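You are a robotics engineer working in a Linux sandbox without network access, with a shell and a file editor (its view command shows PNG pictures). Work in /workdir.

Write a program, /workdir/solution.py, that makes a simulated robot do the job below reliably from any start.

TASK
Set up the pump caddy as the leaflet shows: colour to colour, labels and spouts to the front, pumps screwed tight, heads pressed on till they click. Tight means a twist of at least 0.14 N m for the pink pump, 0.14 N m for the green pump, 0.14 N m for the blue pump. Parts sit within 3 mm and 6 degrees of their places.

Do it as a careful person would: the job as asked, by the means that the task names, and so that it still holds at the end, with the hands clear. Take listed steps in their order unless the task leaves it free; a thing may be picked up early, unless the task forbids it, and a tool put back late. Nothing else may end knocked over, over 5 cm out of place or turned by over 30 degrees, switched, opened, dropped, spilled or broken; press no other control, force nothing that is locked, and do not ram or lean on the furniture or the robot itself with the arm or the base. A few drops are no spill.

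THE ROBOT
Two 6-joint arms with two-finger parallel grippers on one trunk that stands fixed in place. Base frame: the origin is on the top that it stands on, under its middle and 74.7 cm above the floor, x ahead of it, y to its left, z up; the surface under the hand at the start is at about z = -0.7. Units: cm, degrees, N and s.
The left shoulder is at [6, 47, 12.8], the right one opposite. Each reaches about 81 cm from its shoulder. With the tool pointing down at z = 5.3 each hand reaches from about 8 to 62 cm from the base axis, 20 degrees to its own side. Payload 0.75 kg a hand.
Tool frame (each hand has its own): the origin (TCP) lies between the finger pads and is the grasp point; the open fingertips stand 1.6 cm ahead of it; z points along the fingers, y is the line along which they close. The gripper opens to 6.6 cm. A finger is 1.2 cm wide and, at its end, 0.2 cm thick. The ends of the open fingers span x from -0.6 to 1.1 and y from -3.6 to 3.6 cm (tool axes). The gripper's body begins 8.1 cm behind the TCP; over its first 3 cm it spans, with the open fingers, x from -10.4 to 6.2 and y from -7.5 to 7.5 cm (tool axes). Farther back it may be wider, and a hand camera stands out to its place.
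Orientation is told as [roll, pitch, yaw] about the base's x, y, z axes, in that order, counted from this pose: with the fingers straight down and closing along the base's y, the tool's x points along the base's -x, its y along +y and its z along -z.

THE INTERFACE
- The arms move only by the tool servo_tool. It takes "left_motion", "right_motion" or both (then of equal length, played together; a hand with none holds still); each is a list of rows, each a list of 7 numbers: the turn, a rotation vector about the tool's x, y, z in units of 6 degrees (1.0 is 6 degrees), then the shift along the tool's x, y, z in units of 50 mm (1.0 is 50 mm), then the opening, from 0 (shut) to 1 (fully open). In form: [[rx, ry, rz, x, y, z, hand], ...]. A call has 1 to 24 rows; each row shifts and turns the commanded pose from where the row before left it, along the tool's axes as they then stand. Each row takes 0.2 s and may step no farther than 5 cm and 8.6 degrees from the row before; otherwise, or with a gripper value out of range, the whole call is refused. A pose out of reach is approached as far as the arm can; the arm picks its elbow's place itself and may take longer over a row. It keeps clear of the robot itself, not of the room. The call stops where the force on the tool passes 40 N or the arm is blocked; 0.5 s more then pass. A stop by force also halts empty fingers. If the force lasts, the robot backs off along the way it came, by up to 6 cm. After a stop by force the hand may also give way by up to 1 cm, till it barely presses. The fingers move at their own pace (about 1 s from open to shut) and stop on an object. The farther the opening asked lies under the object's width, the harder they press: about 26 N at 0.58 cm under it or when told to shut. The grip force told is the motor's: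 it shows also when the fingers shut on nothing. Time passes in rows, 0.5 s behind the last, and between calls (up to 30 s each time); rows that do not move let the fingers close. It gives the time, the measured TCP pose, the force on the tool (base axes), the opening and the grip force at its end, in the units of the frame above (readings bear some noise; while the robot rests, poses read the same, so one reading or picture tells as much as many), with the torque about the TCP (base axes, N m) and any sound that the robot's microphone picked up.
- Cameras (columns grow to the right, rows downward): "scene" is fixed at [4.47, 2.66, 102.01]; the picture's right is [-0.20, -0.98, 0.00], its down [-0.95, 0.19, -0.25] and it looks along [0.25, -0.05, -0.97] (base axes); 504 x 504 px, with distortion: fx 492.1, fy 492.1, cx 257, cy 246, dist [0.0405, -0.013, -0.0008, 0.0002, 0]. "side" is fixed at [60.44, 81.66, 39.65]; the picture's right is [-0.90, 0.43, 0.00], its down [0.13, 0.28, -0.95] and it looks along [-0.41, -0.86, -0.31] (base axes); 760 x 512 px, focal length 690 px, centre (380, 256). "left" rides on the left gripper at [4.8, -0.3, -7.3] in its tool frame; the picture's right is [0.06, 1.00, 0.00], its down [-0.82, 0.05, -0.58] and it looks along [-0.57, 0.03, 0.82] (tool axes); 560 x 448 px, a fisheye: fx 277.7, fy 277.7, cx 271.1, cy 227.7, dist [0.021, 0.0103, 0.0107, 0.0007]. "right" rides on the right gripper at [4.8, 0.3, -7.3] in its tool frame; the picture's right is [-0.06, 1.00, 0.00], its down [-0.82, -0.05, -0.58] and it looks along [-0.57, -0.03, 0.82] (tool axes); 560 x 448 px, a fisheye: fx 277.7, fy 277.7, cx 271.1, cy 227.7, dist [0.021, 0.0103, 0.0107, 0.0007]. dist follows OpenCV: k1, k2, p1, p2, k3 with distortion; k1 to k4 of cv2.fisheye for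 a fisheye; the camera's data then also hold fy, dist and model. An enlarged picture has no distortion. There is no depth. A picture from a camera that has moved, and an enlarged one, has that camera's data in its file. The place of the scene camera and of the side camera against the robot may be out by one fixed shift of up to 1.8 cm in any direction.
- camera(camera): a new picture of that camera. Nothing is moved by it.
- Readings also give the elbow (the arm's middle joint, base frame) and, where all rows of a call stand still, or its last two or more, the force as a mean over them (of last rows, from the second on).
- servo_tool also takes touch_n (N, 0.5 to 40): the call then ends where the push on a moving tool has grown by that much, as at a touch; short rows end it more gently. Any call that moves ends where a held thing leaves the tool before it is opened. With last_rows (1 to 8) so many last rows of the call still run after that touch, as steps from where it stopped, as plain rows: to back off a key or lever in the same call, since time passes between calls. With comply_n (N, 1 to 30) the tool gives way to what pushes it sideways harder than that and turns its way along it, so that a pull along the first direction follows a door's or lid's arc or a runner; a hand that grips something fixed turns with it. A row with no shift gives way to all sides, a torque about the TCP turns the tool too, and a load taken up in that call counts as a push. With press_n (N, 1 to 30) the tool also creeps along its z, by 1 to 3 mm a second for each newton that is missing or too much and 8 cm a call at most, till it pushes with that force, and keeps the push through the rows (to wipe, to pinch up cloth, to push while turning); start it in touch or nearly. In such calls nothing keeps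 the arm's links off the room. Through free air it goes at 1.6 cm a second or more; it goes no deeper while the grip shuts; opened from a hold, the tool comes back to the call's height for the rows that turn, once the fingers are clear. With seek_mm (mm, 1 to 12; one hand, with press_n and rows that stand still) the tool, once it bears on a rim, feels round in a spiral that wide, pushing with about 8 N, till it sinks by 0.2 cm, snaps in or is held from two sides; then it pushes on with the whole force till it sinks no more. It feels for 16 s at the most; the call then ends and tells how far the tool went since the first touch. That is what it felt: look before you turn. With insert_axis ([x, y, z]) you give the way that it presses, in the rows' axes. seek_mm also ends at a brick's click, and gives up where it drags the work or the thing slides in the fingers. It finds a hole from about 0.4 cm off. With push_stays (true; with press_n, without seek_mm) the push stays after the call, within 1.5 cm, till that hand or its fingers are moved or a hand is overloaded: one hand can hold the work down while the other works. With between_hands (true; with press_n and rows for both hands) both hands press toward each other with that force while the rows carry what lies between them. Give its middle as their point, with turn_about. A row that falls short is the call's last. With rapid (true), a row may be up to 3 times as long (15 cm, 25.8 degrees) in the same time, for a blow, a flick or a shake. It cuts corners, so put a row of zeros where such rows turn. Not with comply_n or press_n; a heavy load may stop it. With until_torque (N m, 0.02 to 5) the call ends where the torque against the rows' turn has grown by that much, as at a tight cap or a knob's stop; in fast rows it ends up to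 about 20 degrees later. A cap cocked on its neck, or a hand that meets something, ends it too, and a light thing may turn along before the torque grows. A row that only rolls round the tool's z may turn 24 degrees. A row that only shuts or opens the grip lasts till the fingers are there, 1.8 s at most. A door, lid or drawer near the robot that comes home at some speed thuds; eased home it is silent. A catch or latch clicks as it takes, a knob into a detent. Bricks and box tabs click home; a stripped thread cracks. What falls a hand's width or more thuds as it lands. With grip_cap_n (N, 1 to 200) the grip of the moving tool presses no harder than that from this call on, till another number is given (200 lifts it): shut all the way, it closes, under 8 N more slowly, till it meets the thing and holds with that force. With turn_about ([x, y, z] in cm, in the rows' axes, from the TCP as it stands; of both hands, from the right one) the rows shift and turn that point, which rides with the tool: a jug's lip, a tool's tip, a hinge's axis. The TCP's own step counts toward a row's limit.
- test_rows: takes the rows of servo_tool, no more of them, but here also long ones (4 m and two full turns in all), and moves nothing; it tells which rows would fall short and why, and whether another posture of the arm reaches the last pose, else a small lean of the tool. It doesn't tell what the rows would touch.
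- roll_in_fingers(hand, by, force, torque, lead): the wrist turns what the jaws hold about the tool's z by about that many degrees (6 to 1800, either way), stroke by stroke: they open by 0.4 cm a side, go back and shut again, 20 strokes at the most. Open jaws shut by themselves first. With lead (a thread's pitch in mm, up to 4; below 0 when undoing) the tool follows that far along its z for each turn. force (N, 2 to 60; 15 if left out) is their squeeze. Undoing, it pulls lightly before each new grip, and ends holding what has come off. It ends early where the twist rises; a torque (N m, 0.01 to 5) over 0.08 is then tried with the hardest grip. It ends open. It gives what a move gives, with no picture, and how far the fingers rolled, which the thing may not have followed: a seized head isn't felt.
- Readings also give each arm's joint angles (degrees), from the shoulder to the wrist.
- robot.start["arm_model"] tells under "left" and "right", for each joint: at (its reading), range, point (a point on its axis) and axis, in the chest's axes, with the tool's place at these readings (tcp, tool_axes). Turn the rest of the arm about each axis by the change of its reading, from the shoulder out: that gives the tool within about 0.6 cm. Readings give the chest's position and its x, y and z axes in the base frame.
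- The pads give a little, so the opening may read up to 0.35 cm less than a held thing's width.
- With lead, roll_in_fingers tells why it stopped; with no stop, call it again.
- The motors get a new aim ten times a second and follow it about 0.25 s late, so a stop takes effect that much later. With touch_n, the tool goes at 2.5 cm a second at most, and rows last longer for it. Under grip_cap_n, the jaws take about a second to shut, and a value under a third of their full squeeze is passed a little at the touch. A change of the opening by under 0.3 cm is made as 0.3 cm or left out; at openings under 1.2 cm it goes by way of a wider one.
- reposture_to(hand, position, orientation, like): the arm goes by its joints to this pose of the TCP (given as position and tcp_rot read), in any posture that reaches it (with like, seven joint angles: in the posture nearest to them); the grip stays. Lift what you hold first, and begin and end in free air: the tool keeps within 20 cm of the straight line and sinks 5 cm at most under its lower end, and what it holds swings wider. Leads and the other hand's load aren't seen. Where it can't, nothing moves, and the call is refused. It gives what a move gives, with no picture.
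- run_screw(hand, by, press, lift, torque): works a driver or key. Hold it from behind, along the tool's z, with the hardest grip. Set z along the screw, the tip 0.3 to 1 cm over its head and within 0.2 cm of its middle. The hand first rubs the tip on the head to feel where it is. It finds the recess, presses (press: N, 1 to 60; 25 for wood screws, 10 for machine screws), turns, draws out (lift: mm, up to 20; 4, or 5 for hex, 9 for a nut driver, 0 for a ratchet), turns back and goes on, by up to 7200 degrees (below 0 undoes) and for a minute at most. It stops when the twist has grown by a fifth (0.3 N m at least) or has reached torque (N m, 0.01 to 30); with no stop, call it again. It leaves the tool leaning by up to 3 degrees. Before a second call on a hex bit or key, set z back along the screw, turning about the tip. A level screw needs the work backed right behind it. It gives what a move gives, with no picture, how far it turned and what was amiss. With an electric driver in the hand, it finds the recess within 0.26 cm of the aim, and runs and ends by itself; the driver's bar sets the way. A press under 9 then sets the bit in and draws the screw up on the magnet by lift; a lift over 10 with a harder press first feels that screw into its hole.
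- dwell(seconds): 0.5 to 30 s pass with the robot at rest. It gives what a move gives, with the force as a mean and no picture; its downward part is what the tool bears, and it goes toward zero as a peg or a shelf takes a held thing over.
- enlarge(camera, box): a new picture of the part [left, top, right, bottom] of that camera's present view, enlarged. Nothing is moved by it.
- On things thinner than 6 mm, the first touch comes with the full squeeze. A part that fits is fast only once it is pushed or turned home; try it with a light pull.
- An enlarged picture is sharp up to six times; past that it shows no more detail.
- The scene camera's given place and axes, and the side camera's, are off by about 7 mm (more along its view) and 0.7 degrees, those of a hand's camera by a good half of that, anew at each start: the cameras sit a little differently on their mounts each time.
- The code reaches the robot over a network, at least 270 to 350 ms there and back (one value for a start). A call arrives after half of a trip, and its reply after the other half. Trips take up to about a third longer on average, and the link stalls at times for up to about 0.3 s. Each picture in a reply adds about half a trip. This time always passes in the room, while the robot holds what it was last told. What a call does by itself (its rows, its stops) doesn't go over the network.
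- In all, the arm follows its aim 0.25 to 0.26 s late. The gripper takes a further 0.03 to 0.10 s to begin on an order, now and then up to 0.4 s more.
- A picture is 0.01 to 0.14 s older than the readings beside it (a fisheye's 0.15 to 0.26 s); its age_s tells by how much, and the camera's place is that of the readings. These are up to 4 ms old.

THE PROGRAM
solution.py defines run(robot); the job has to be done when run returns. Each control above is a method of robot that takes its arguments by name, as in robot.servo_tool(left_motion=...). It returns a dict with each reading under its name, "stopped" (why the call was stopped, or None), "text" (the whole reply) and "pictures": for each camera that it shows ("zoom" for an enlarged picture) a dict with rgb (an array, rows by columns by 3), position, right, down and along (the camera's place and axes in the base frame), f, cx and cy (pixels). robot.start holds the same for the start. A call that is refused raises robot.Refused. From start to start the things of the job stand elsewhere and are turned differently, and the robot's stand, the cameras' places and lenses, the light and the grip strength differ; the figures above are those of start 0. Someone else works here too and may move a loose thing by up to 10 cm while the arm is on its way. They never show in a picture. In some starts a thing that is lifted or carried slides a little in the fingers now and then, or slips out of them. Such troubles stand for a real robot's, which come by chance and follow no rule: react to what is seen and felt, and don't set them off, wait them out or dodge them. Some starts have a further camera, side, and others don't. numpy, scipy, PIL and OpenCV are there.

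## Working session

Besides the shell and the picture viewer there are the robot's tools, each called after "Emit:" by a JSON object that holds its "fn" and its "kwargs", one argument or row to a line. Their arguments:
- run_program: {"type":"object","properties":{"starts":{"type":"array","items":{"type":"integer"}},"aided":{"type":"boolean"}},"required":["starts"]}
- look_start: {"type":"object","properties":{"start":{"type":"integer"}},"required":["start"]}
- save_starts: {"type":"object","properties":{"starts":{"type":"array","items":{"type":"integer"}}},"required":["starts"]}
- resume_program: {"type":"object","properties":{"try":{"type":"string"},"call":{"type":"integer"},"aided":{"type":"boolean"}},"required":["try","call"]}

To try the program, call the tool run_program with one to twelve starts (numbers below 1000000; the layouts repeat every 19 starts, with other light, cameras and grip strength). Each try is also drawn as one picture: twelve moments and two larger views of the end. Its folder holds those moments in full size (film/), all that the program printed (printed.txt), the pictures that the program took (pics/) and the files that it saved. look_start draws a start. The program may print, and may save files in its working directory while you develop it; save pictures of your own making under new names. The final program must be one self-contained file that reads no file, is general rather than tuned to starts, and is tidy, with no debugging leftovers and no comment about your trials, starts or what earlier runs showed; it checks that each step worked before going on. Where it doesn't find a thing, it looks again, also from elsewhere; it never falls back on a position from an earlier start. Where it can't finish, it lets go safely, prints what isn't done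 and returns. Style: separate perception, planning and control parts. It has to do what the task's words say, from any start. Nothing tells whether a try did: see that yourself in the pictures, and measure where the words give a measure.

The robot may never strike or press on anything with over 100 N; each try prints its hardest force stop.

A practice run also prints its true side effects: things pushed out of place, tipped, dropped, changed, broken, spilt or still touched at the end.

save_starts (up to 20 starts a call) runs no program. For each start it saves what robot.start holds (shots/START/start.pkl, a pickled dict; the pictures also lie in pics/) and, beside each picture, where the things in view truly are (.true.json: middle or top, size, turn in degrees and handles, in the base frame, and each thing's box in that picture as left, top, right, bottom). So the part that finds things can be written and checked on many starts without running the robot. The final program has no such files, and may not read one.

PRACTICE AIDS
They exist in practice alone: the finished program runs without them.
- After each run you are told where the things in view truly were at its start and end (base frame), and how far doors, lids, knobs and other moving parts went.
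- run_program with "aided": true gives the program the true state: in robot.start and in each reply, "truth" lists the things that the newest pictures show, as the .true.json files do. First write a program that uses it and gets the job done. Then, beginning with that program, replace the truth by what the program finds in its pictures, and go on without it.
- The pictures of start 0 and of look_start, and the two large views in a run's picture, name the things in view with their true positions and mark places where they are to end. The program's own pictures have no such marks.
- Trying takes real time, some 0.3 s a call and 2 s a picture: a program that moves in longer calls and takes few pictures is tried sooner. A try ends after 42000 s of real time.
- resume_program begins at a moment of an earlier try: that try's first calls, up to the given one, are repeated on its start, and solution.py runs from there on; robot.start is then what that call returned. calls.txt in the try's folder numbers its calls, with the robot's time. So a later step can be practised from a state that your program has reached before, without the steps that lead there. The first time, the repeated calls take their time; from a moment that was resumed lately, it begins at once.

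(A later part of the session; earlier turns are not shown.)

View /workdir/v/scenes0.png

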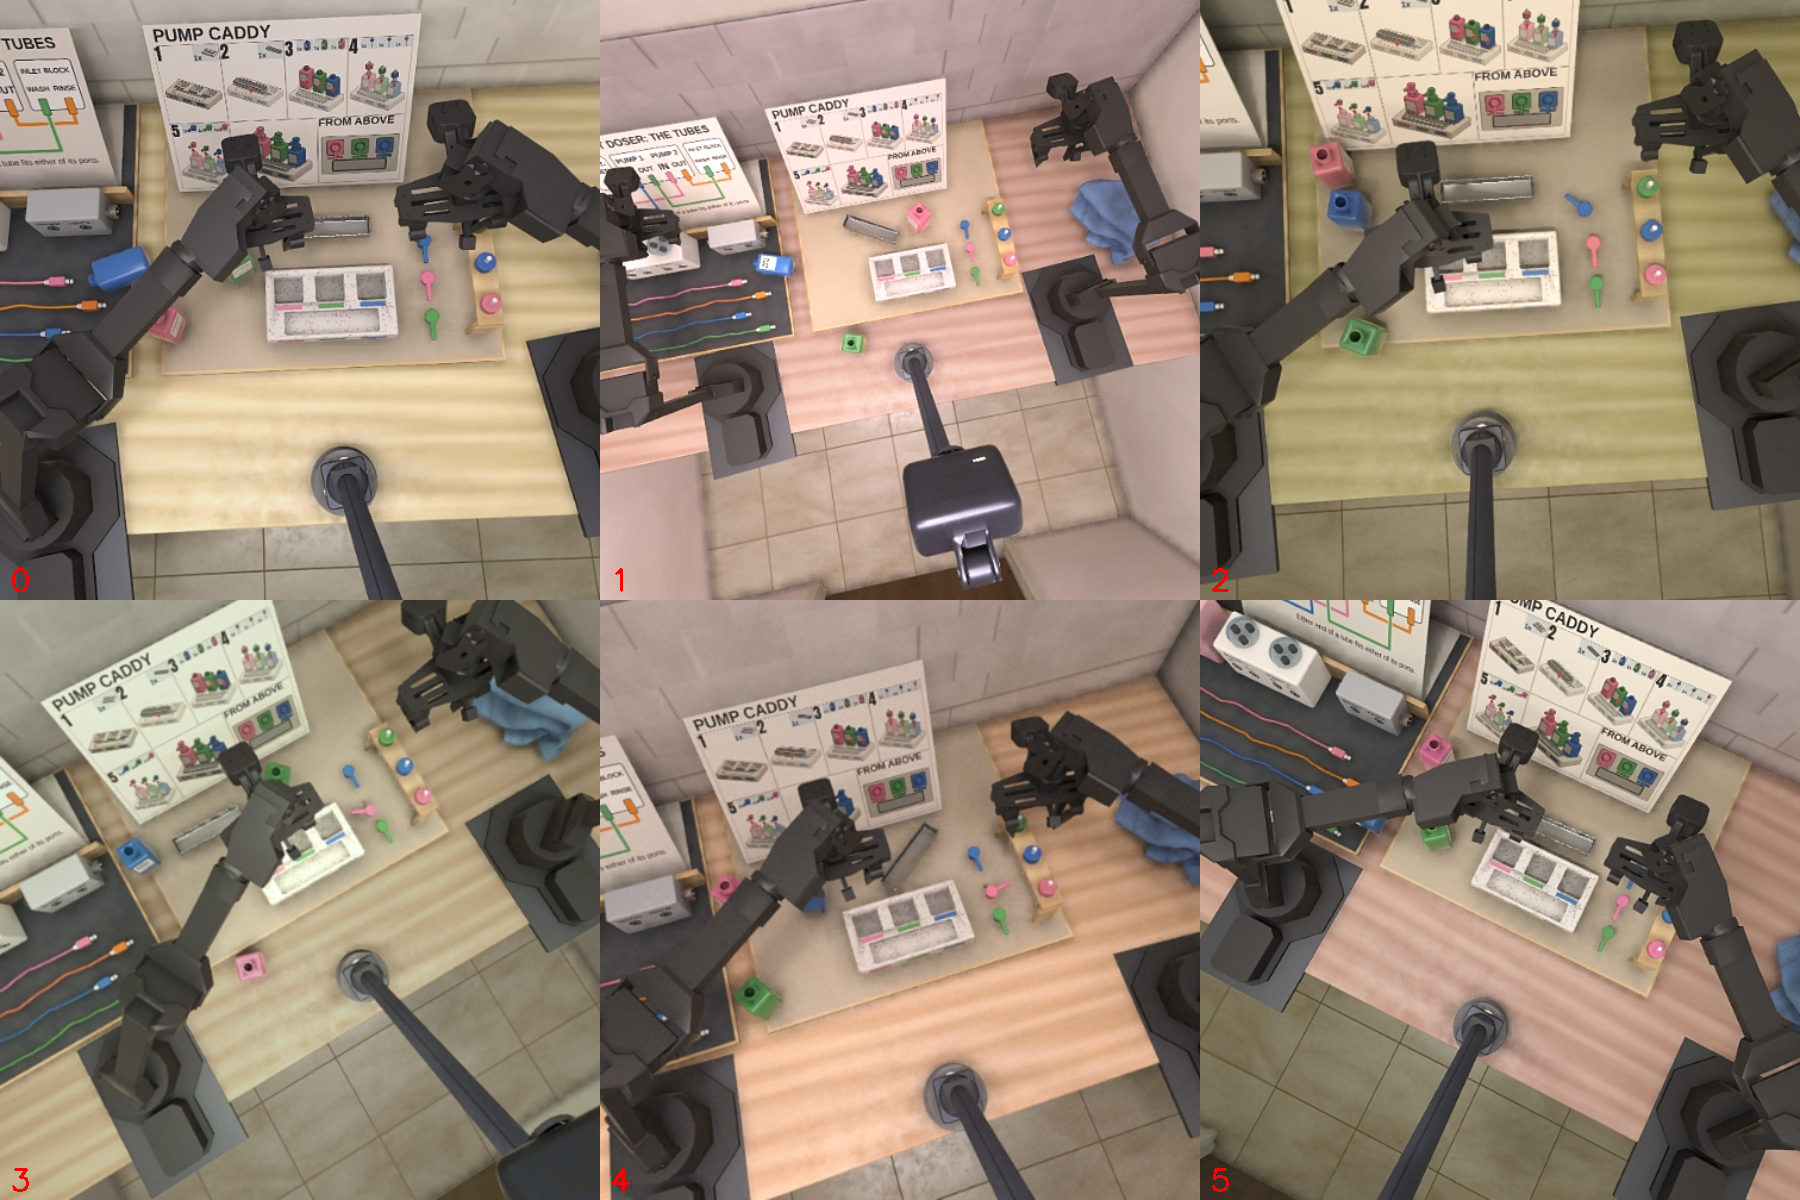

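View /workdir/v/scenes1.png

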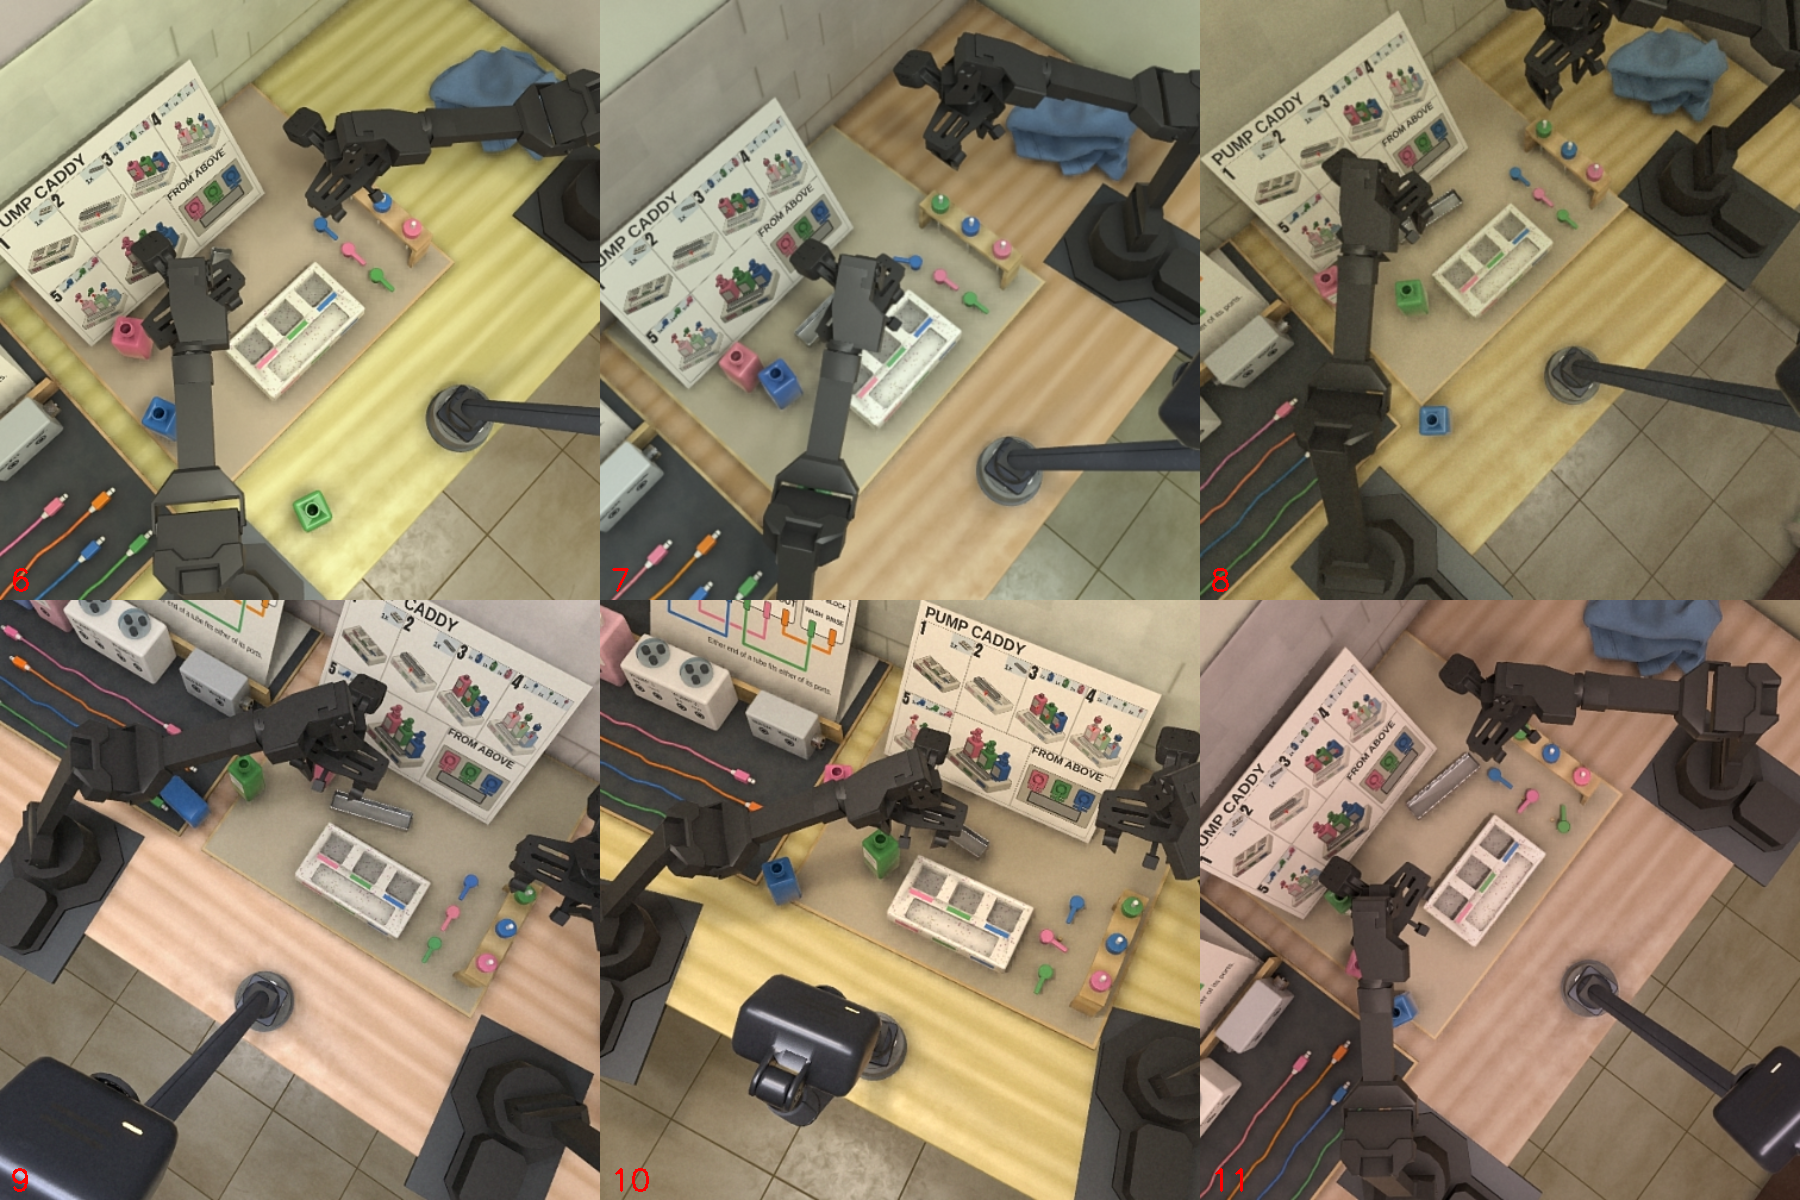

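View /workdir/v/scenes2.png

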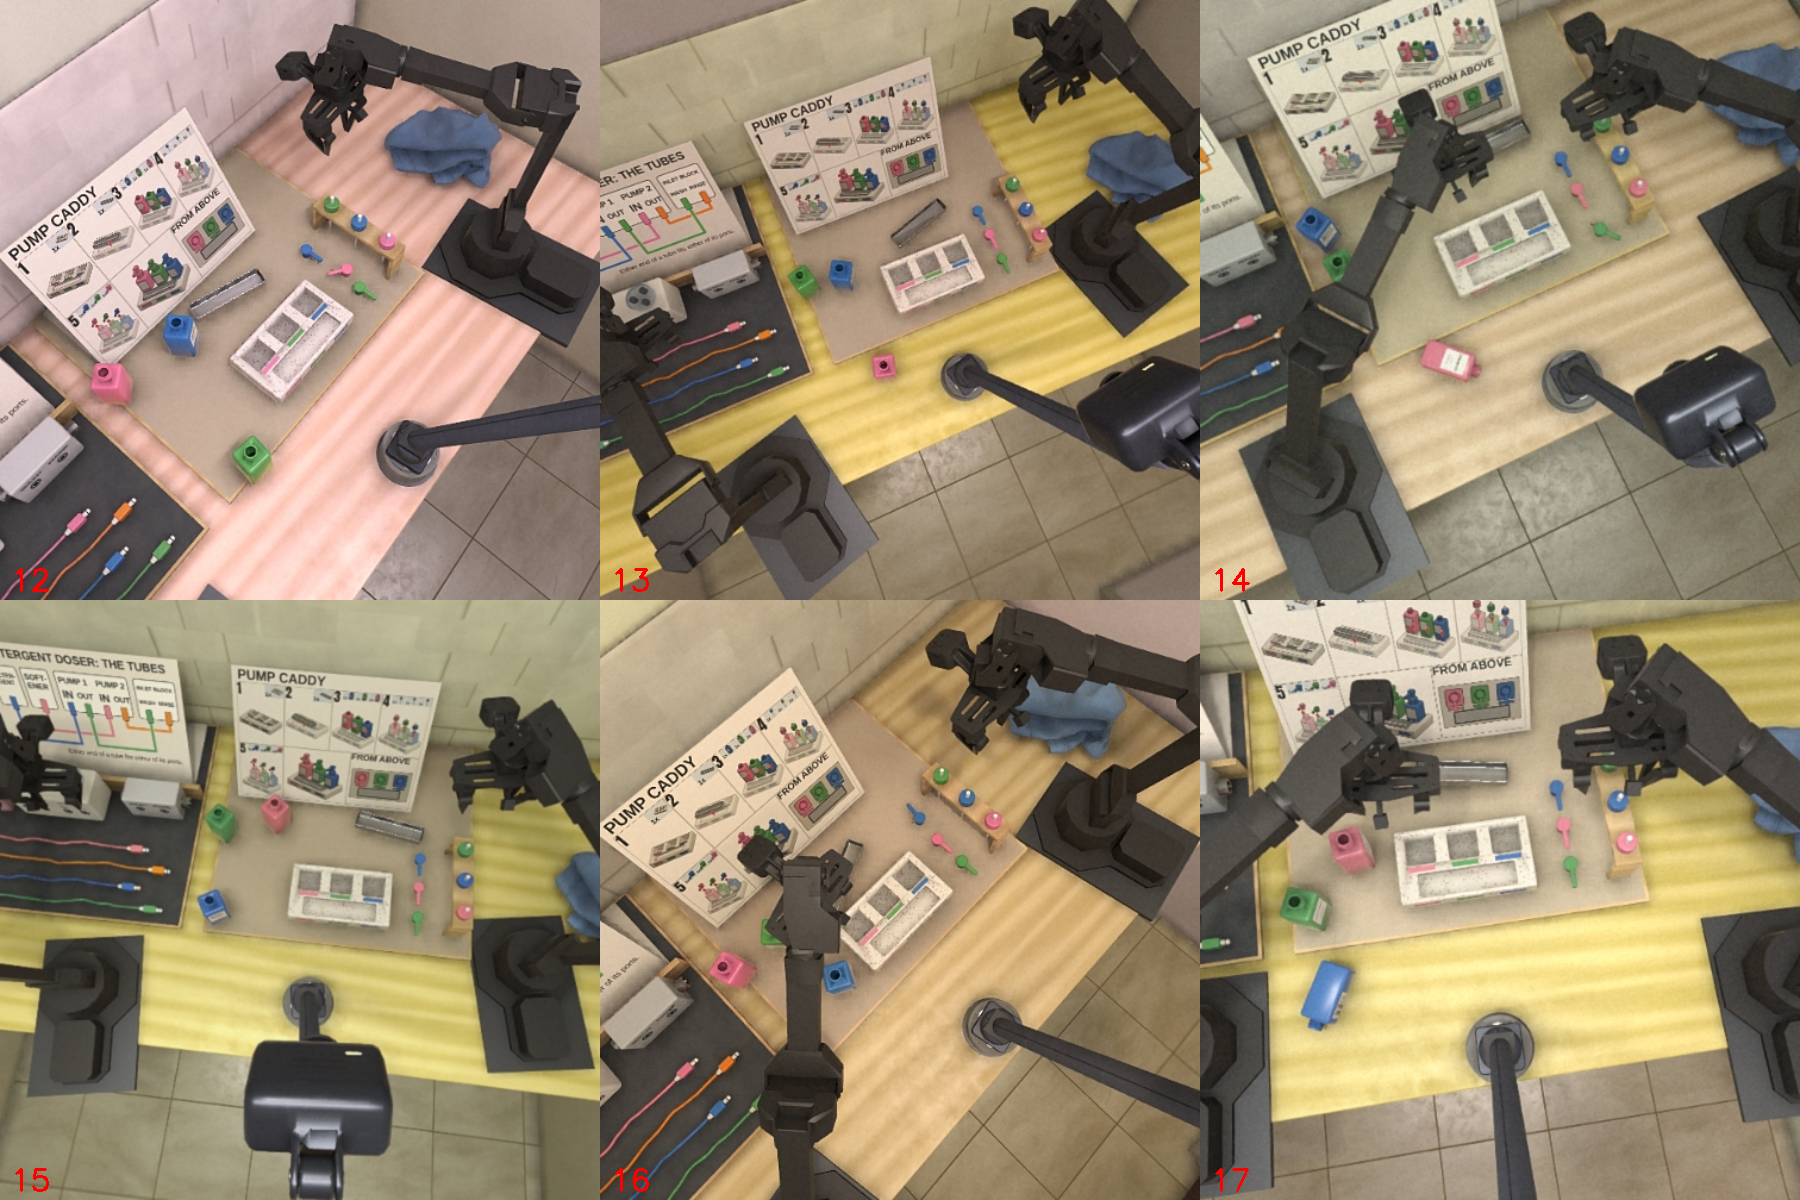

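```bash
cd /workdir; python3 -c "
import json,glob
names=set()
for s in range(19):
    T={}
    for f in glob.glob(f'shots/{s}/pics/*.true.json'):
        for t in json.load(open(f))['things']: T[t['name']]=t
    names|=set(T)
    print('---',s,'side' if glob.glob(f'shots/{s}/pics/*side.png') else '')
    for n in sorted(T):
        t=T[n]
        if any(k in n for k in ('bottle','trough','pump caddy','head')) or n=='blue pump':
            print('  ',n[:14],t.get('centre'),t.get('yaw'),t.get('tilt'), {k:v for k,v in t.items() if k not in ('name','centre','size','yaw','tilt','foot_top_z','box')} or '')
print(names)
"
```

```text
--- 0 side
   blue body wash [42.5, 31.8, 2.6] 99.0 90 
   blue pump [29.6, -29.5, 6.4] -99.0 0 
   blue pump head [36.2, -22.4, 1.3] -99.0 0 
   drip trough [43.8, -5.8, 1.2] -99.0 0 
   green conditio [39.6, 11.2, 5.4] -67.0 0 
   green pump hea [22.4, -20.3, 1.3] -99.0 0 
   pink pump head [29.3, -21.4, 1.3] -99.0 0 
   pink shampoo b [31.1, 24.8, 5.4] -28.0 0 
   pump caddy [29.4, -3.7, 2.0] -99.0 0 
--- 1 side
   blue body wash [35.8, 30.9, 3.3] -22.0 90 
   blue pump [26.5, -31.5, 7.0] -94.0 0 
   blue pump head [32.5, -23.9, 2.0] -94.0 0 
   drip trough [39.5, 2.1, 1.8] 57.0 0 
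   green conditio [9.0, 14.1, 5.2] -112.0 0 
   green pump hea [18.5, -23.0, 2.0] -94.0 0 
   pink pump head [25.5, -23.4, 2.0] -94.0 0 
   pink shampoo b [38.1, -11.4, 6.1] -149.0 0 
--- 2 side
   blue body wash [41.4, 16.6, 6.0] 76.0 0 
   blue pump [30.5, -31.0, 6.9] -94.0 0 
   blue pump head [38.1, -21.4, 1.9] 134.0 0 
   drip trough [42.8, -6.3, 1.7] -94.0 0 
   green conditio [20.2, 16.7, 6.0] 150.0 0 
   green pump hea [22.6, -22.4, 1.9] -94.0 0 
   pink pump head [29.6, -22.9, 1.9] -94.0 0 
   pink shampoo b [49.3, 18.7, 6.0] 6.0 0 
   pump caddy [28.4, -5.2, 2.5] -94.0 0 
--- 3 side
   blue body wash [44.0, 27.1, 5.8] -84.0 0 
   blue pump [31.8, -27.8, 6.8] -91.0 0 
   blue pump head [37.4, -19.9, 1.7] -91.0 0 
   drip trough [42.9, 12.2, 1.6] 89.0 0 
   green conditio [43.5, -5.1, 5.8] 44.0 0 
   green pump hea [23.4, -19.8, 1.7] -91.0 0 
   pink pump head [29.7, -18.1, 1.7] 156.0 0 
   pink shampoo b [13.3, 18.5, 4.9] 164.0 0 
   pump caddy [28.1, -2.3, 2.4] -91.0 0 
--- 4 side
   blue body wash [41.2, 16.8, 6.0] 163.0 0 
   blue pump [36.4, -24.9, 7.0] -87.0 0 
   blue pump head [41.5, -16.6, 1.9] -87.0 0 
   drip trough [45.6, -3.9, 1.8] 132.0 0 
   green conditio [23.8, 29.1, 6.0] -144.0 0 
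   green pump hea [27.5, -17.4, 1.9] -87.0 0 
   pink pump head [34.2, -18.8, 1.9] 12.0 0 
   pink shampoo b [44.1, 30.8, 6.0] -133.0 0 
   pump caddy [31.1, 0.3, 2.6] -87.0 0 
--- 5 side
   blue body wash [26.8, 41.7, 3.2] -75.0 90 
   blue pump [34.9, -21.6, 6.9] -89.0 0 
   blue pump head [40.2, -13.5, 1.9] -89.0 0 
   drip trough [41.4, 4.4, 1.7] 94.0 0 
   green conditio [29.3, 25.2, 6.0] 42.0 0 
   green pump hea [26.3, -13.8, 1.9] -89.0 0 
   pink pump head [33.2, -13.7, 1.9] -89.0 0 
   pink shampoo b [43.4, 32.4, 6.0] -6.0 0 
   pump caddy [30.3, 3.8, 2.5] -89.0 0 
--- 6 side
   blue body wash [35.3, 33.9, 5.5] 109.0 0 
   blue pump [33.7, -17.8, 6.4] -92.0 0 
   blue pump head [39.6, -10.0, 1.4] -92.0 0 
   drip trough [46.3, 12.1, 1.2] 125.0 0 
   green conditio [7.8, 28.2, 4.6] 69.0 0 
   green pump hea [25.6, -9.4, 1.4] -92.0 0 
   pink pump head [32.6, -9.7, 1.4] -92.0 0 
   pink shampoo b [49.3, 28.0, 5.5] 33.0 0 
   pump caddy [30.7, 7.9, 2.0] -92.0 0 
--- 7 side
   blue body wash [38.5, 12.1, 6.1] 75.0 0 
   blue pump [29.2, -29.4, 7.1] -94.0 0 
   blue pump head [36.3, -20.3, 2.0] 117.0 0 
   drip trough [41.5, -4.7, 1.9] -94.0 0 
   green conditio [22.2, 23.2, 6.1] -179.0 0 
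   green pump hea [21.3, -20.8, 2.0] -94.0 0 
   pink pump head [28.3, -21.3, 2.0] -94.0 0 
   pink shampoo b [45.6, 13.7, 6.1] 2.0 0 
   pump caddy [27.0, -3.6, 2.7] -94.0 0 
--- 8 side
   blue body wash [13.7, 23.3, 4.3] 43.0 0 
   blue pump [28.9, -33.0, 6.1] -94.0 0 
   blue pump head [35.0, -25.5, 1.1] -94.0 0 
   drip trough [44.0, -5.9, 0.9] 77.0 0 
   green conditio [32.9, 9.5, 5.2] 138.0 0 
   green pump hea [21.0, -24.4, 1.1] -94.0 0 
   pink pump head [28.0, -24.9, 1.1] -94.0 0 
   pink shampoo b [45.6, 17.5, 5.2] -110.0 0 
   pump caddy [26.8, -7.3, 1.7] -94.0 0 
--- 9 side
   blue body wash [26.1, 32.4, 3.2] 165.0 90 
   blue pump [30.3, -31.3, 6.9] -94.0 0 
   blue pump head [36.5, -23.7, 1.9] -94.0 0 
   drip trough [41.9, -0.9, 1.7] 101.0 0 
   green conditio [35.3, 23.0, 6.0] -108.0 0 
   green pump hea [22.5, -22.7, 1.9] -94.0 0 
   pink pump head [29.5, -23.2, 1.9] -94.0 0 
   pink shampoo b [44.6, 11.6, 6.0] 172.0 0 
   pump caddy [28.3, -5.5, 2.5] -94.0 0 
--- 10 side
   blue body wash [22.6, 22.6, 6.0] 124.0 0 
   blue pump [24.2, -34.3, 7.0] -102.0 0 
   blue pump head [31.3, -27.6, 1.9] -102.0 0 
   drip trough [41.6, -2.7, 1.8] -112.0 0 
   green conditio [32.1, 7.3, 6.0] -126.0 0 
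   green pump hea [17.6, -24.6, 1.9] -102.0 0 
   pink pump head [24.7, -25.3, 1.9] -24.0 0 
   pink shampoo b [42.7, 18.1, 6.0] -169.0 0 
   pump caddy [25.7, -8.5, 2.6] -102.0 0 
--- 11 side
   blue body wash [26.4, 24.1, 6.1] 152.0 0 
   blue pump [32.2, -29.9, 7.1] -91.0 0 
   blue pump head [37.8, -22.0, 2.0] -91.0 0 
   drip trough [45.9, -14.3, 1.9] 77.0 0 
   green conditio [46.9, 13.6, 6.1] -100.0 0 
   green pump hea [23.5, -23.0, 2.0] 38.0 0 
   pink pump head [31.0, -21.5, 2.0] 177.0 0 
   pink shampoo b [36.6, 21.2, 6.1] 107.0 0 
   pump caddy [28.4, -4.4, 2.7] -91.0 0 
--- 12 side
   blue body wash [46.3, 5.9, 5.7] -61.0 0 
   blue pump [30.8, -32.1, 6.6] -96.0 0 
   blue pump head [37.0, -24.7, 1.6] -96.0 0 
   drip trough [45.9, -7.4, 1.4] 67.0 0 
   green conditio [21.4, 17.0, 5.7] -12.0 0 
   green pump hea [23.1, -23.3, 1.6] -96.0 0 
   pink pump head [29.9, -24.5, 1.6] 140.0 0 
   pink shampoo b [50.6, 20.2, 5.7] 33.0 0 
--- 13 side
   blue body wash [35.8, 8.9, 5.6] -44.0 0 
   blue pump [21.7, -34.7, 6.6] -104.0 0 
   blue pump head [29.0, -28.2, 1.5] -104.0 0 
   drip trough [36.9, -14.9, 1.4] -86.0 0 
   green conditio [39.8, 17.0, 5.6] -2.0 0 
   green pump hea [15.4, -24.8, 1.5] -104.0 0 
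   pink pump head [22.2, -26.5, 1.5] -104.0 0 
   pink shampoo b [12.4, 13.8, 4.7] -119.0 0 
--- 14 side
   blue body wash [45.5, 28.4, 5.2] -60.0 0 
   blue pump [31.3, -26.1, 6.1] -93.0 0 
   blue pump head [37.2, -18.4, 1.1] -93.0 0 
   drip trough [47.5, -7.9, 0.9] -90.0 0 
   green conditio [36.3, 27.4, 5.2] -176.0 0 
   green pump hea [21.3, -19.0, 1.1] -55.0 0 
   pink pump head [30.2, -18.1, 1.1] -93.0 0 
   pink shampoo b [12.9, 17.7, 1.5] 133.0 90 
   pump caddy [28.4, -0.5, 1.7] -93.0 0 
--- 15 side
   blue body wash [20.9, 19.4, 5.7] -69.0 0 
   blue pump [22.9, -34.2, 6.7] -99.0 0 
   blue pump head [29.6, -27.2, 1.6] -99.0 0 
   drip trough [39.6, -21.3, 1.5] -110.0 0 
   green conditio [40.9, 17.7, 5.7] 51.0 0 
   green pump hea [15.8, -25.0, 1.6] -99.0 0 
   pink pump head [22.7, -26.1, 1.6] -99.0 0 
   pink shampoo b [42.6, 5.3, 5.7] 132.0 0 
--- 16 side
   blue body wash [28.9, 9.2, 5.4] 141.0 0 
   blue pump [28.4, -33.5, 6.3] -99.0 0 
   blue pump head [36.9, -28.0, 1.3] 74.0 0 
   drip trough [41.5, -7.8, 1.1] 105.0 0 
   green conditio [43.4, 9.2, 5.4] -144.0 0 
   green pump hea [21.4, -24.3, 1.3] -99.0 0 
   pink pump head [28.3, -25.4, 1.3] -99.0 0 
   pink shampoo b [46.3, 19.3, 5.4] -174.0 0 
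   pump caddy [28.7, -7.7, 1.9] -99.0 0 
--- 17 side
   blue body wash [11.2, 26.2, 1.8] -25.0 90 
   blue pump [35.5, -23.3, 6.5] -88.0 0 
   blue pump head [40.8, -15.1, 1.4] -88.0 0 
   drip trough [47.2, 1.0, 1.3] 82.0 0 
   green conditio [25.0, 27.9, 5.5] -19.0 0 
   green pump hea [26.8, -15.5, 1.4] -88.0 0 
   pink pump head [33.8, -15.3, 1.4] -88.0 0 
   pink shampoo b [33.9, 20.1, 5.5] 11.0 0 
   pump caddy [30.8, 2.1, 2.1] -88.0 0 
--- 18 side
   blue body wash [47.1, 17.3, 6.1] 89.0 0 
   blue pump [27.0, -34.0, 7.1] -95.0 0 
   blue pump head [33.3, -26.5, 2.0] -95.0 0 
   drip trough [44.0, -22.6, 1.9] -95.0 0 
   green conditio [19.3, 10.6, 6.1] -37.0 0 
   green pump hea [19.4, -25.2, 2.0] -95.0 0 
   pink pump head [26.3, -25.9, 2.0] -95.0 0 
   pink shampoo b [24.4, 18.6, 6.1] 1.0 0 
   pump caddy [25.5, -8.2, 2.7] -95.0 0 
{'orange coupling', 'blue body wash bottle', 'blue coupling', 'tube chart', 'blue pyjama shorts', 'drip trough', 'doser work board', 'dosing pump', 'pink pump', 'pink pump head', 'blue pump', 'pink coupling', 'green pump head', 'softener canister', 'green coupling', 'pump caddy', 'caddy leaflet', 'green pump', 'pink shampoo bottle', 'blue pump head', 'caddy work board', 'inlet block', 'green conditioner bottle'}
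```

```bash
cd /workdir; cat > solution.py <<'EOF'
import numpy as np
def run(robot):
    print([m for m in dir(robot) if not m.startswith('_')])
    r=robot.enlarge(camera='scene', box=[150,65,290,180]); print(r['text']); print({k:(v if k!='rgb' else v.shape) for k,v in r['pictures']['zoom'].items()})
    print(r.keys())
    for box in ([140,70,215,145],[200,62,275,137],[160,115,235,190],[215,105,290,180],[220,190,305,275],[295,165,370,250]):
        r=robot.enlarge(camera='scene', box=box)
        print(r['pictures']['zoom']['rgb'].shape, r['pictures']['zoom']['f'], r.get('time_s'))
    r=robot.camera(camera='left'); print(r['text'])
    r=robot.servo_tool(left_motion=[[0,0,0,0,0,-0.2,1]]); print(r['text']); print(r.keys(), r['pictures'].keys())
    print(r.get('truth'))
EOF
```

```text
(no output)
```

Emit:
{"fn": "run_program", "kwargs": {
  "starts": [1],
  "aided": true
}}

```text
start 1: the program ran to its end; ended at 5 s after 9 calls; force stops 0; side effects: none; picture: runs/002_start1/film.png
truly, at the start (base frame, cm): pink shampoo bottle middle [38.1, -11.4, 6.1], turned -149.0 degrees; green conditioner bottle middle [9.0, 14.1, 5.2], turned -112.0 degrees; blue body wash bottle middle [35.8, 30.9, 3.3], turned -22.0 degrees; drip trough middle [39.5, 2.1, 1.8], turned 57.0 degrees; pink pump middle [19.5, -31.0, 7.0], turned -94.0 degrees; pink pump head middle [25.5, -23.4, 2.0], turned -94.0 degrees; green pump middle [33.5, -31.9, 7.0], turned -94.0 degrees; green pump head middle [18.5, -23.0, 2.0], turned -94.0 degrees; blue pump middle [26.5, -31.5, 7.0], turned -94.0 degrees; blue pump head middle [32.5, -23.9, 2.0], turned -94.0 degrees; inlet block middle [45.5, 38.4, 4.7], turned -94.0 degrees; dosing pump middle [45.7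, 60.5, 6.3], turned -94.0 degrees; pink coupling middle [33.8, 41.4, 1.6], turned -102.0 degrees; tube chart middle [60.7, 51.0, 14.1], turned -94.0 degrees; orange coupling middle [28.7, 35.8, 1.6], turned -102.0 degrees; blue coupling middle [24.4, 42.0, 1.6], turned -102.0 degrees
truly, at the end (base frame, cm): pink shampoo bottle middle [38.1, -11.4, 6.1], turned -149.0 degrees; green conditioner bottle middle [9.0, 14.1, 5.2], turned -112.0 degrees; blue body wash bottle middle [35.8, 30.9, 3.3], turned -22.0 degrees; drip trough middle [39.5, 2.1, 1.8], turned 57.0 degrees; pink pump middle [19.5, -31.0, 7.0], turned -94.0 degrees; pink pump head middle [25.5, -23.4, 2.0], turned -94.0 degrees; green pump middle [33.5, -31.9, 7.0], turned -94.0 degrees; green pump head middle [18.5, -23.0, 2.0], turned -94.0 degrees; blue pump middle [26.5, -31.5, 7.0], turned -94.0 degrees; blue pump head middle [32.5, -23.9, 2.0], turned -94.0 degrees; inlet block middle [45.5, 38.4, 4.7], turned -94.0 degrees; dosing pump middle [45.7, 60.5, 6.3], turned -94.0 degrees; pink coupling middle [33.8, 41.4, 1.6], turned -102.0 degrees; tube chart middle [60.7, 51.0, 14.1], turned -94.0 degrees; orange coupling middle [28.7, 35.8, 1.6], turned -102.0 degrees; blue coupling middle [24.4, 42.0, 1.6], turned -102.0 degrees
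', 'left_width', 'left_grip_force', 'left_joint angles', 'left_elbow', 'right_position', 'right_tcp_rot', 'right_contact_force', 'right_wrist_torque', 'right_width', 'right_grip_force', 'right_joint angles', 'right_elbow', "left joints allow a turn about the tool's z of", 'chest position', 'chest axes', 'truth', 'pictures']) dict_keys([])
[{'name': 'pink shampoo bottle', 'centre': [38.1, -11.4, 6.1], 'size': [4.9, 4.9, 10.5], 'yaw': -149.0, 'tilt': 0, 'foot_top_z': [0.8, 11.3]}, {'name': 'green conditioner bottle', 'centre': [9.0, 14.1, 5.2], 'size': [4.9, 4.9, 10.5], 'yaw': -112.0, 'tilt': 0, 'foot_top_z': [-0.1, 10.4]}, {'name': 'blue body wash bottle', 'centre': [35.8, 30.9, 3.3], 'size': [4.9, 4.9, 10.5], 'yaw': -22.0, 'tilt': 90, 'foot_top_z': [0.8, 5.7]}, {'name': 'drip trough', 'centre': [39.5, 2.1, 1.8], 'size': [16.0, 3.8, 2.0], 'yaw': 57.0, 'tilt': 0, 'foot_top_z': [0.8, 2.8]}, {'name': 'pink pump', 'centre': [19.5, -31.0, 7.0], 'size': [3.2, 3.2, 11.2], 'yaw': -94.0, 'tilt': 0, 'foot_top_z': [1.4, 12.6]}, {'name': 'pink pump head', 'centre': [25.5, -23.4, 2.0], 'size': [2.5, 5.5, 2.3], 'yaw': -94.0, 'tilt': 0, 'foot_top_z': [0.8, 3.1]}, {'name': 'green pump', 'centre': [33.5, -31.9, 7.0], 'size': [3.2, 3.2, 11.2], 'yaw': -94.0, 'tilt': 0, 'foot_top_z': [1.4, 12.6]}, {'name': 'green pump head', 'centre': [18.5, -23.0, 2.0], 'size': [2.5, 5.5, 2.3], 'yaw': -94.0, 'tilt': 0, 'foot_top_z': [0.8, 3.1]}, {'name': 'blue pump', 'centre': [26.5, -31.5, 7.0], 'size': [3.2, 3.2, 11.2], 'yaw': -94.0, 'tilt': 0, 'foot_top_z': [1.4, 12.6]}, {'name': 'blue pump head', 'centre': [32.5, -23.9, 2.0], 'size': [2.5, 5.5, 2.3], 'yaw': -94.0, 'tilt': 0, 'foot_top_z': [0.8, 3.1]}, {'name': 'inlet block', 'centre': [45.5, 38.4, 4.7], 'size': [16.1, 6.0, 7.8], 'yaw': -94.0, 'tilt': 0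, 'foot_top_z': [0.8, 8.6]}, {'name': 'dosing pump', 'centre': [45.7, 60.5, 6.3], 'size': [19.0, 8.5, 10.9], 'yaw': -94.0, 'tilt': 0, 'foot_top_z': [0.8, 11.7]}, {'name': 'pink coupling', 'centre': [33.8, 41.4, 1.6], 'size': [1.6, 1.6, 4.1], 'yaw': -102.0, 'tilt': 90, 'foot_top_z': [0.8, 2.4]}, {'name': 'tube chart', 'centre': [60.7, 51.0, 14.1], 'size': [42.0, 19.3, 26.5], 'yaw': -94.0, 'tilt': 0, 'foot_top_z': [0.8, 27.4]}, {'name': 'orange coupling', 'centre': [28.7, 35.8, 1.6], 'size': [1.6, 1.6, 4.1], 'yaw': -102.0, 'tilt': 90, 'foot_top_z': [0.8, 2.4]}, {'name': 'blue coupling', 'centre': [24.4, 42.0, 1.6], 'size': [1.6, 1.6, 4.1], 'yaw': -102.0, 'tilt': 90, 'foot_top_z': [0.8, 2.4]}]
```

```bash
cd /workdir; ls -R runs/002_start1; cat runs/002_start1/calls.txt; cut -c1-900 runs/002_start1/printed.txt | head -90
```

```text
runs/002_start1:
calls.txt
film
film.png
pics
printed.txt
solution.py

runs/002_start1/film:
00_0s.png
01_0s.png
02_0s.png
03_5s.png
04_5s.png
05_5s.png
06_5s.png
07_5s.png
08_5s.png
09_5s.png
10_5s.png
11_5s.png

runs/002_start1/pics:
000_left.json
000_left.png
000_right.json
000_right.png
000_scene.json
000_scene.png
000_side.json
000_side.png
001_zoom.json
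001_zoom.png
002_zoom.json
002_zoom.png
003_zoom.json
003_zoom.png
004_zoom.json
004_zoom.png
005_zoom.json
005_zoom.png
006_zoom.json
006_zoom.png
007_zoom.json
007_zoom.png
008_left.json
008_left.png
1 0.2 s enlarge
2 0.8 s enlarge
3 1.3 s enlarge
4 1.8 s enlarge
5 2.4 s enlarge
6 2.9 s enlarge
7 3.4 s enlarge
8 4.0 s camera
9 5.2 s servo_tool
['Refused', 'start']
3.62 times; it has an f, cx and cy of its own
{'position': array([  3.47,   1.41, 108.45]), 'right': array([-0.2527, -0.9675,  0.    ]), 'down': array([-0.9548,  0.2494, -0.1619]), 'along': array([ 0.1566, -0.0409, -0.9868]), 'f': 1164.7, 'cx': 384.8, 'cy': 693.8, 'age_s': 0.08, 'rgb': (504, 504, 3)}
dict_keys(['stopped', 'text', '3.62 times; it has an f, cx and cy of its own', 'truth', 'pictures'])
(504, 504, 3) 2179.2 None
(504, 504, 3) 2174.5 None
(504, 504, 3) 2172.1 None
(504, 504, 3) 2169.8 None
(504, 504, 3) 1912.0 None
(504, 504, 3) 1915.7 None
taken
time_s: 5.2
left_position: [39.5, 46.99, 26.42]
left_tcp_rot: [0.1, 0.8, 0.1]
left_contact_force: [-4.3, 0.3, -5.7]
left_wrist_torque: [-0.1, -0.21, 0.01]
left_width: 6.61
left_grip_force: 0.2
left_joint angles: [0.1, -3.8, 0.0, 87.6, -0.1, 97.1, 0.1]
left_elbow: [10.0, 47.01, 43.11]
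right_position: [36.95, -41.78, 26.18]
right_tcp_rot: [-0.2, 0.6, 0.1]
right_contact_force: [1.0, 0.2, 1.6]
right_wrist_torque: [-0.03, 0.2, -0.02]
right_width: 6.61
right_grip_force: 0.1
right_joint angles: [9.7, -7.9, 0.0, 92.5, -0.1, 96.1, 9.5]
right_elbow: [7.7, -46.68, 43.31]
left joints allow a turn about the tool's z of: [170.0, -170.0]
chest position: [-0.0, 0.02, 12.8]
chest axes: [[1.0, 0.0, 0.0], [0.0, 1.0, 0.0], [0.0, 0.0, 1.0]]
dict_keys(['stopped', 'text', 'time_s', 'left_position', 'left_tcp_rot', 'left_contact_force', 'left_wrist_torque', 'left_width', 'left_grip_force', 'left_joint angles', 'left_elbow', 'right_position', 'right_tcp_rot', 'right_contact_force', 'right_wrist_torque', 'right_width', 'right_grip_force', 'right_joint angles', 'right_elbow', "left joints allow a turn about the tool's z of", 'chest position', 'chest axes', 'truth', 'pictures']) dict_keys([])
[{'name': 'pink shampoo bottle', 'centre': [38.1, -11.4, 6.1], 'size': [4.9, 4.9, 10.5], 'yaw': -149.0, 'tilt': 0, 'foot_top_z': [0.8, 11.3]}, {'name': 'green conditioner bottle', 'centre': [9.0, 14.1, 5.2], 'size': [4.9, 4.9, 10.5], 'yaw': -112.0, 'tilt': 0, 'foot_top_z': [-0.1, 10.4]}, {'name': 'blue body wash bottle', 'centre': [35.8, 30.9, 3.3], 'size': [4.9, 4.9, 10.5], 'yaw': -22.0, 'tilt': 90, 'foot_top_z': [0.8, 5.7]}, {'name': 'drip trough', 'centre': [39.5, 2.1, 1.8], 'size': [16.0, 3.8, 2.0], 'yaw': 57.0, 'tilt': 0, 'foot_top_z': [0.8, 2.8]}, {'name': 'pink pump', 'centre': [19.5, -31.0, 7.0], 'size': [3.2, 3.2, 11.2], 'yaw': -94.0, 'tilt': 0, 'foot_top_z': [1.4, 12.6]}, {'name': 'pink pump head', 'centre': [25.5, -23.4, 2.0], 'size': [2.5, 5.5, 2.3], 'yaw': -94.0, 'tilt': 0, 'foot_top_z': [0.8, 3.1]}, {'name': 'green pump', 'centre': [33.5, -31.9, 7.0], 'size': [3.2, 3.2, 11.
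```

```bash
cd /workdir; python3 -c "
import cv2,numpy as np
ims=[cv2.imread(f'runs/002_start1/pics/00{i}_zoom.png') for i in (2,3,4,5,6,7)]
cv2.imwrite('v/a.png',np.vstack([np.hstack(ims[:3]),np.hstack(ims[3:])]))
"
```

```text
(no output)
```

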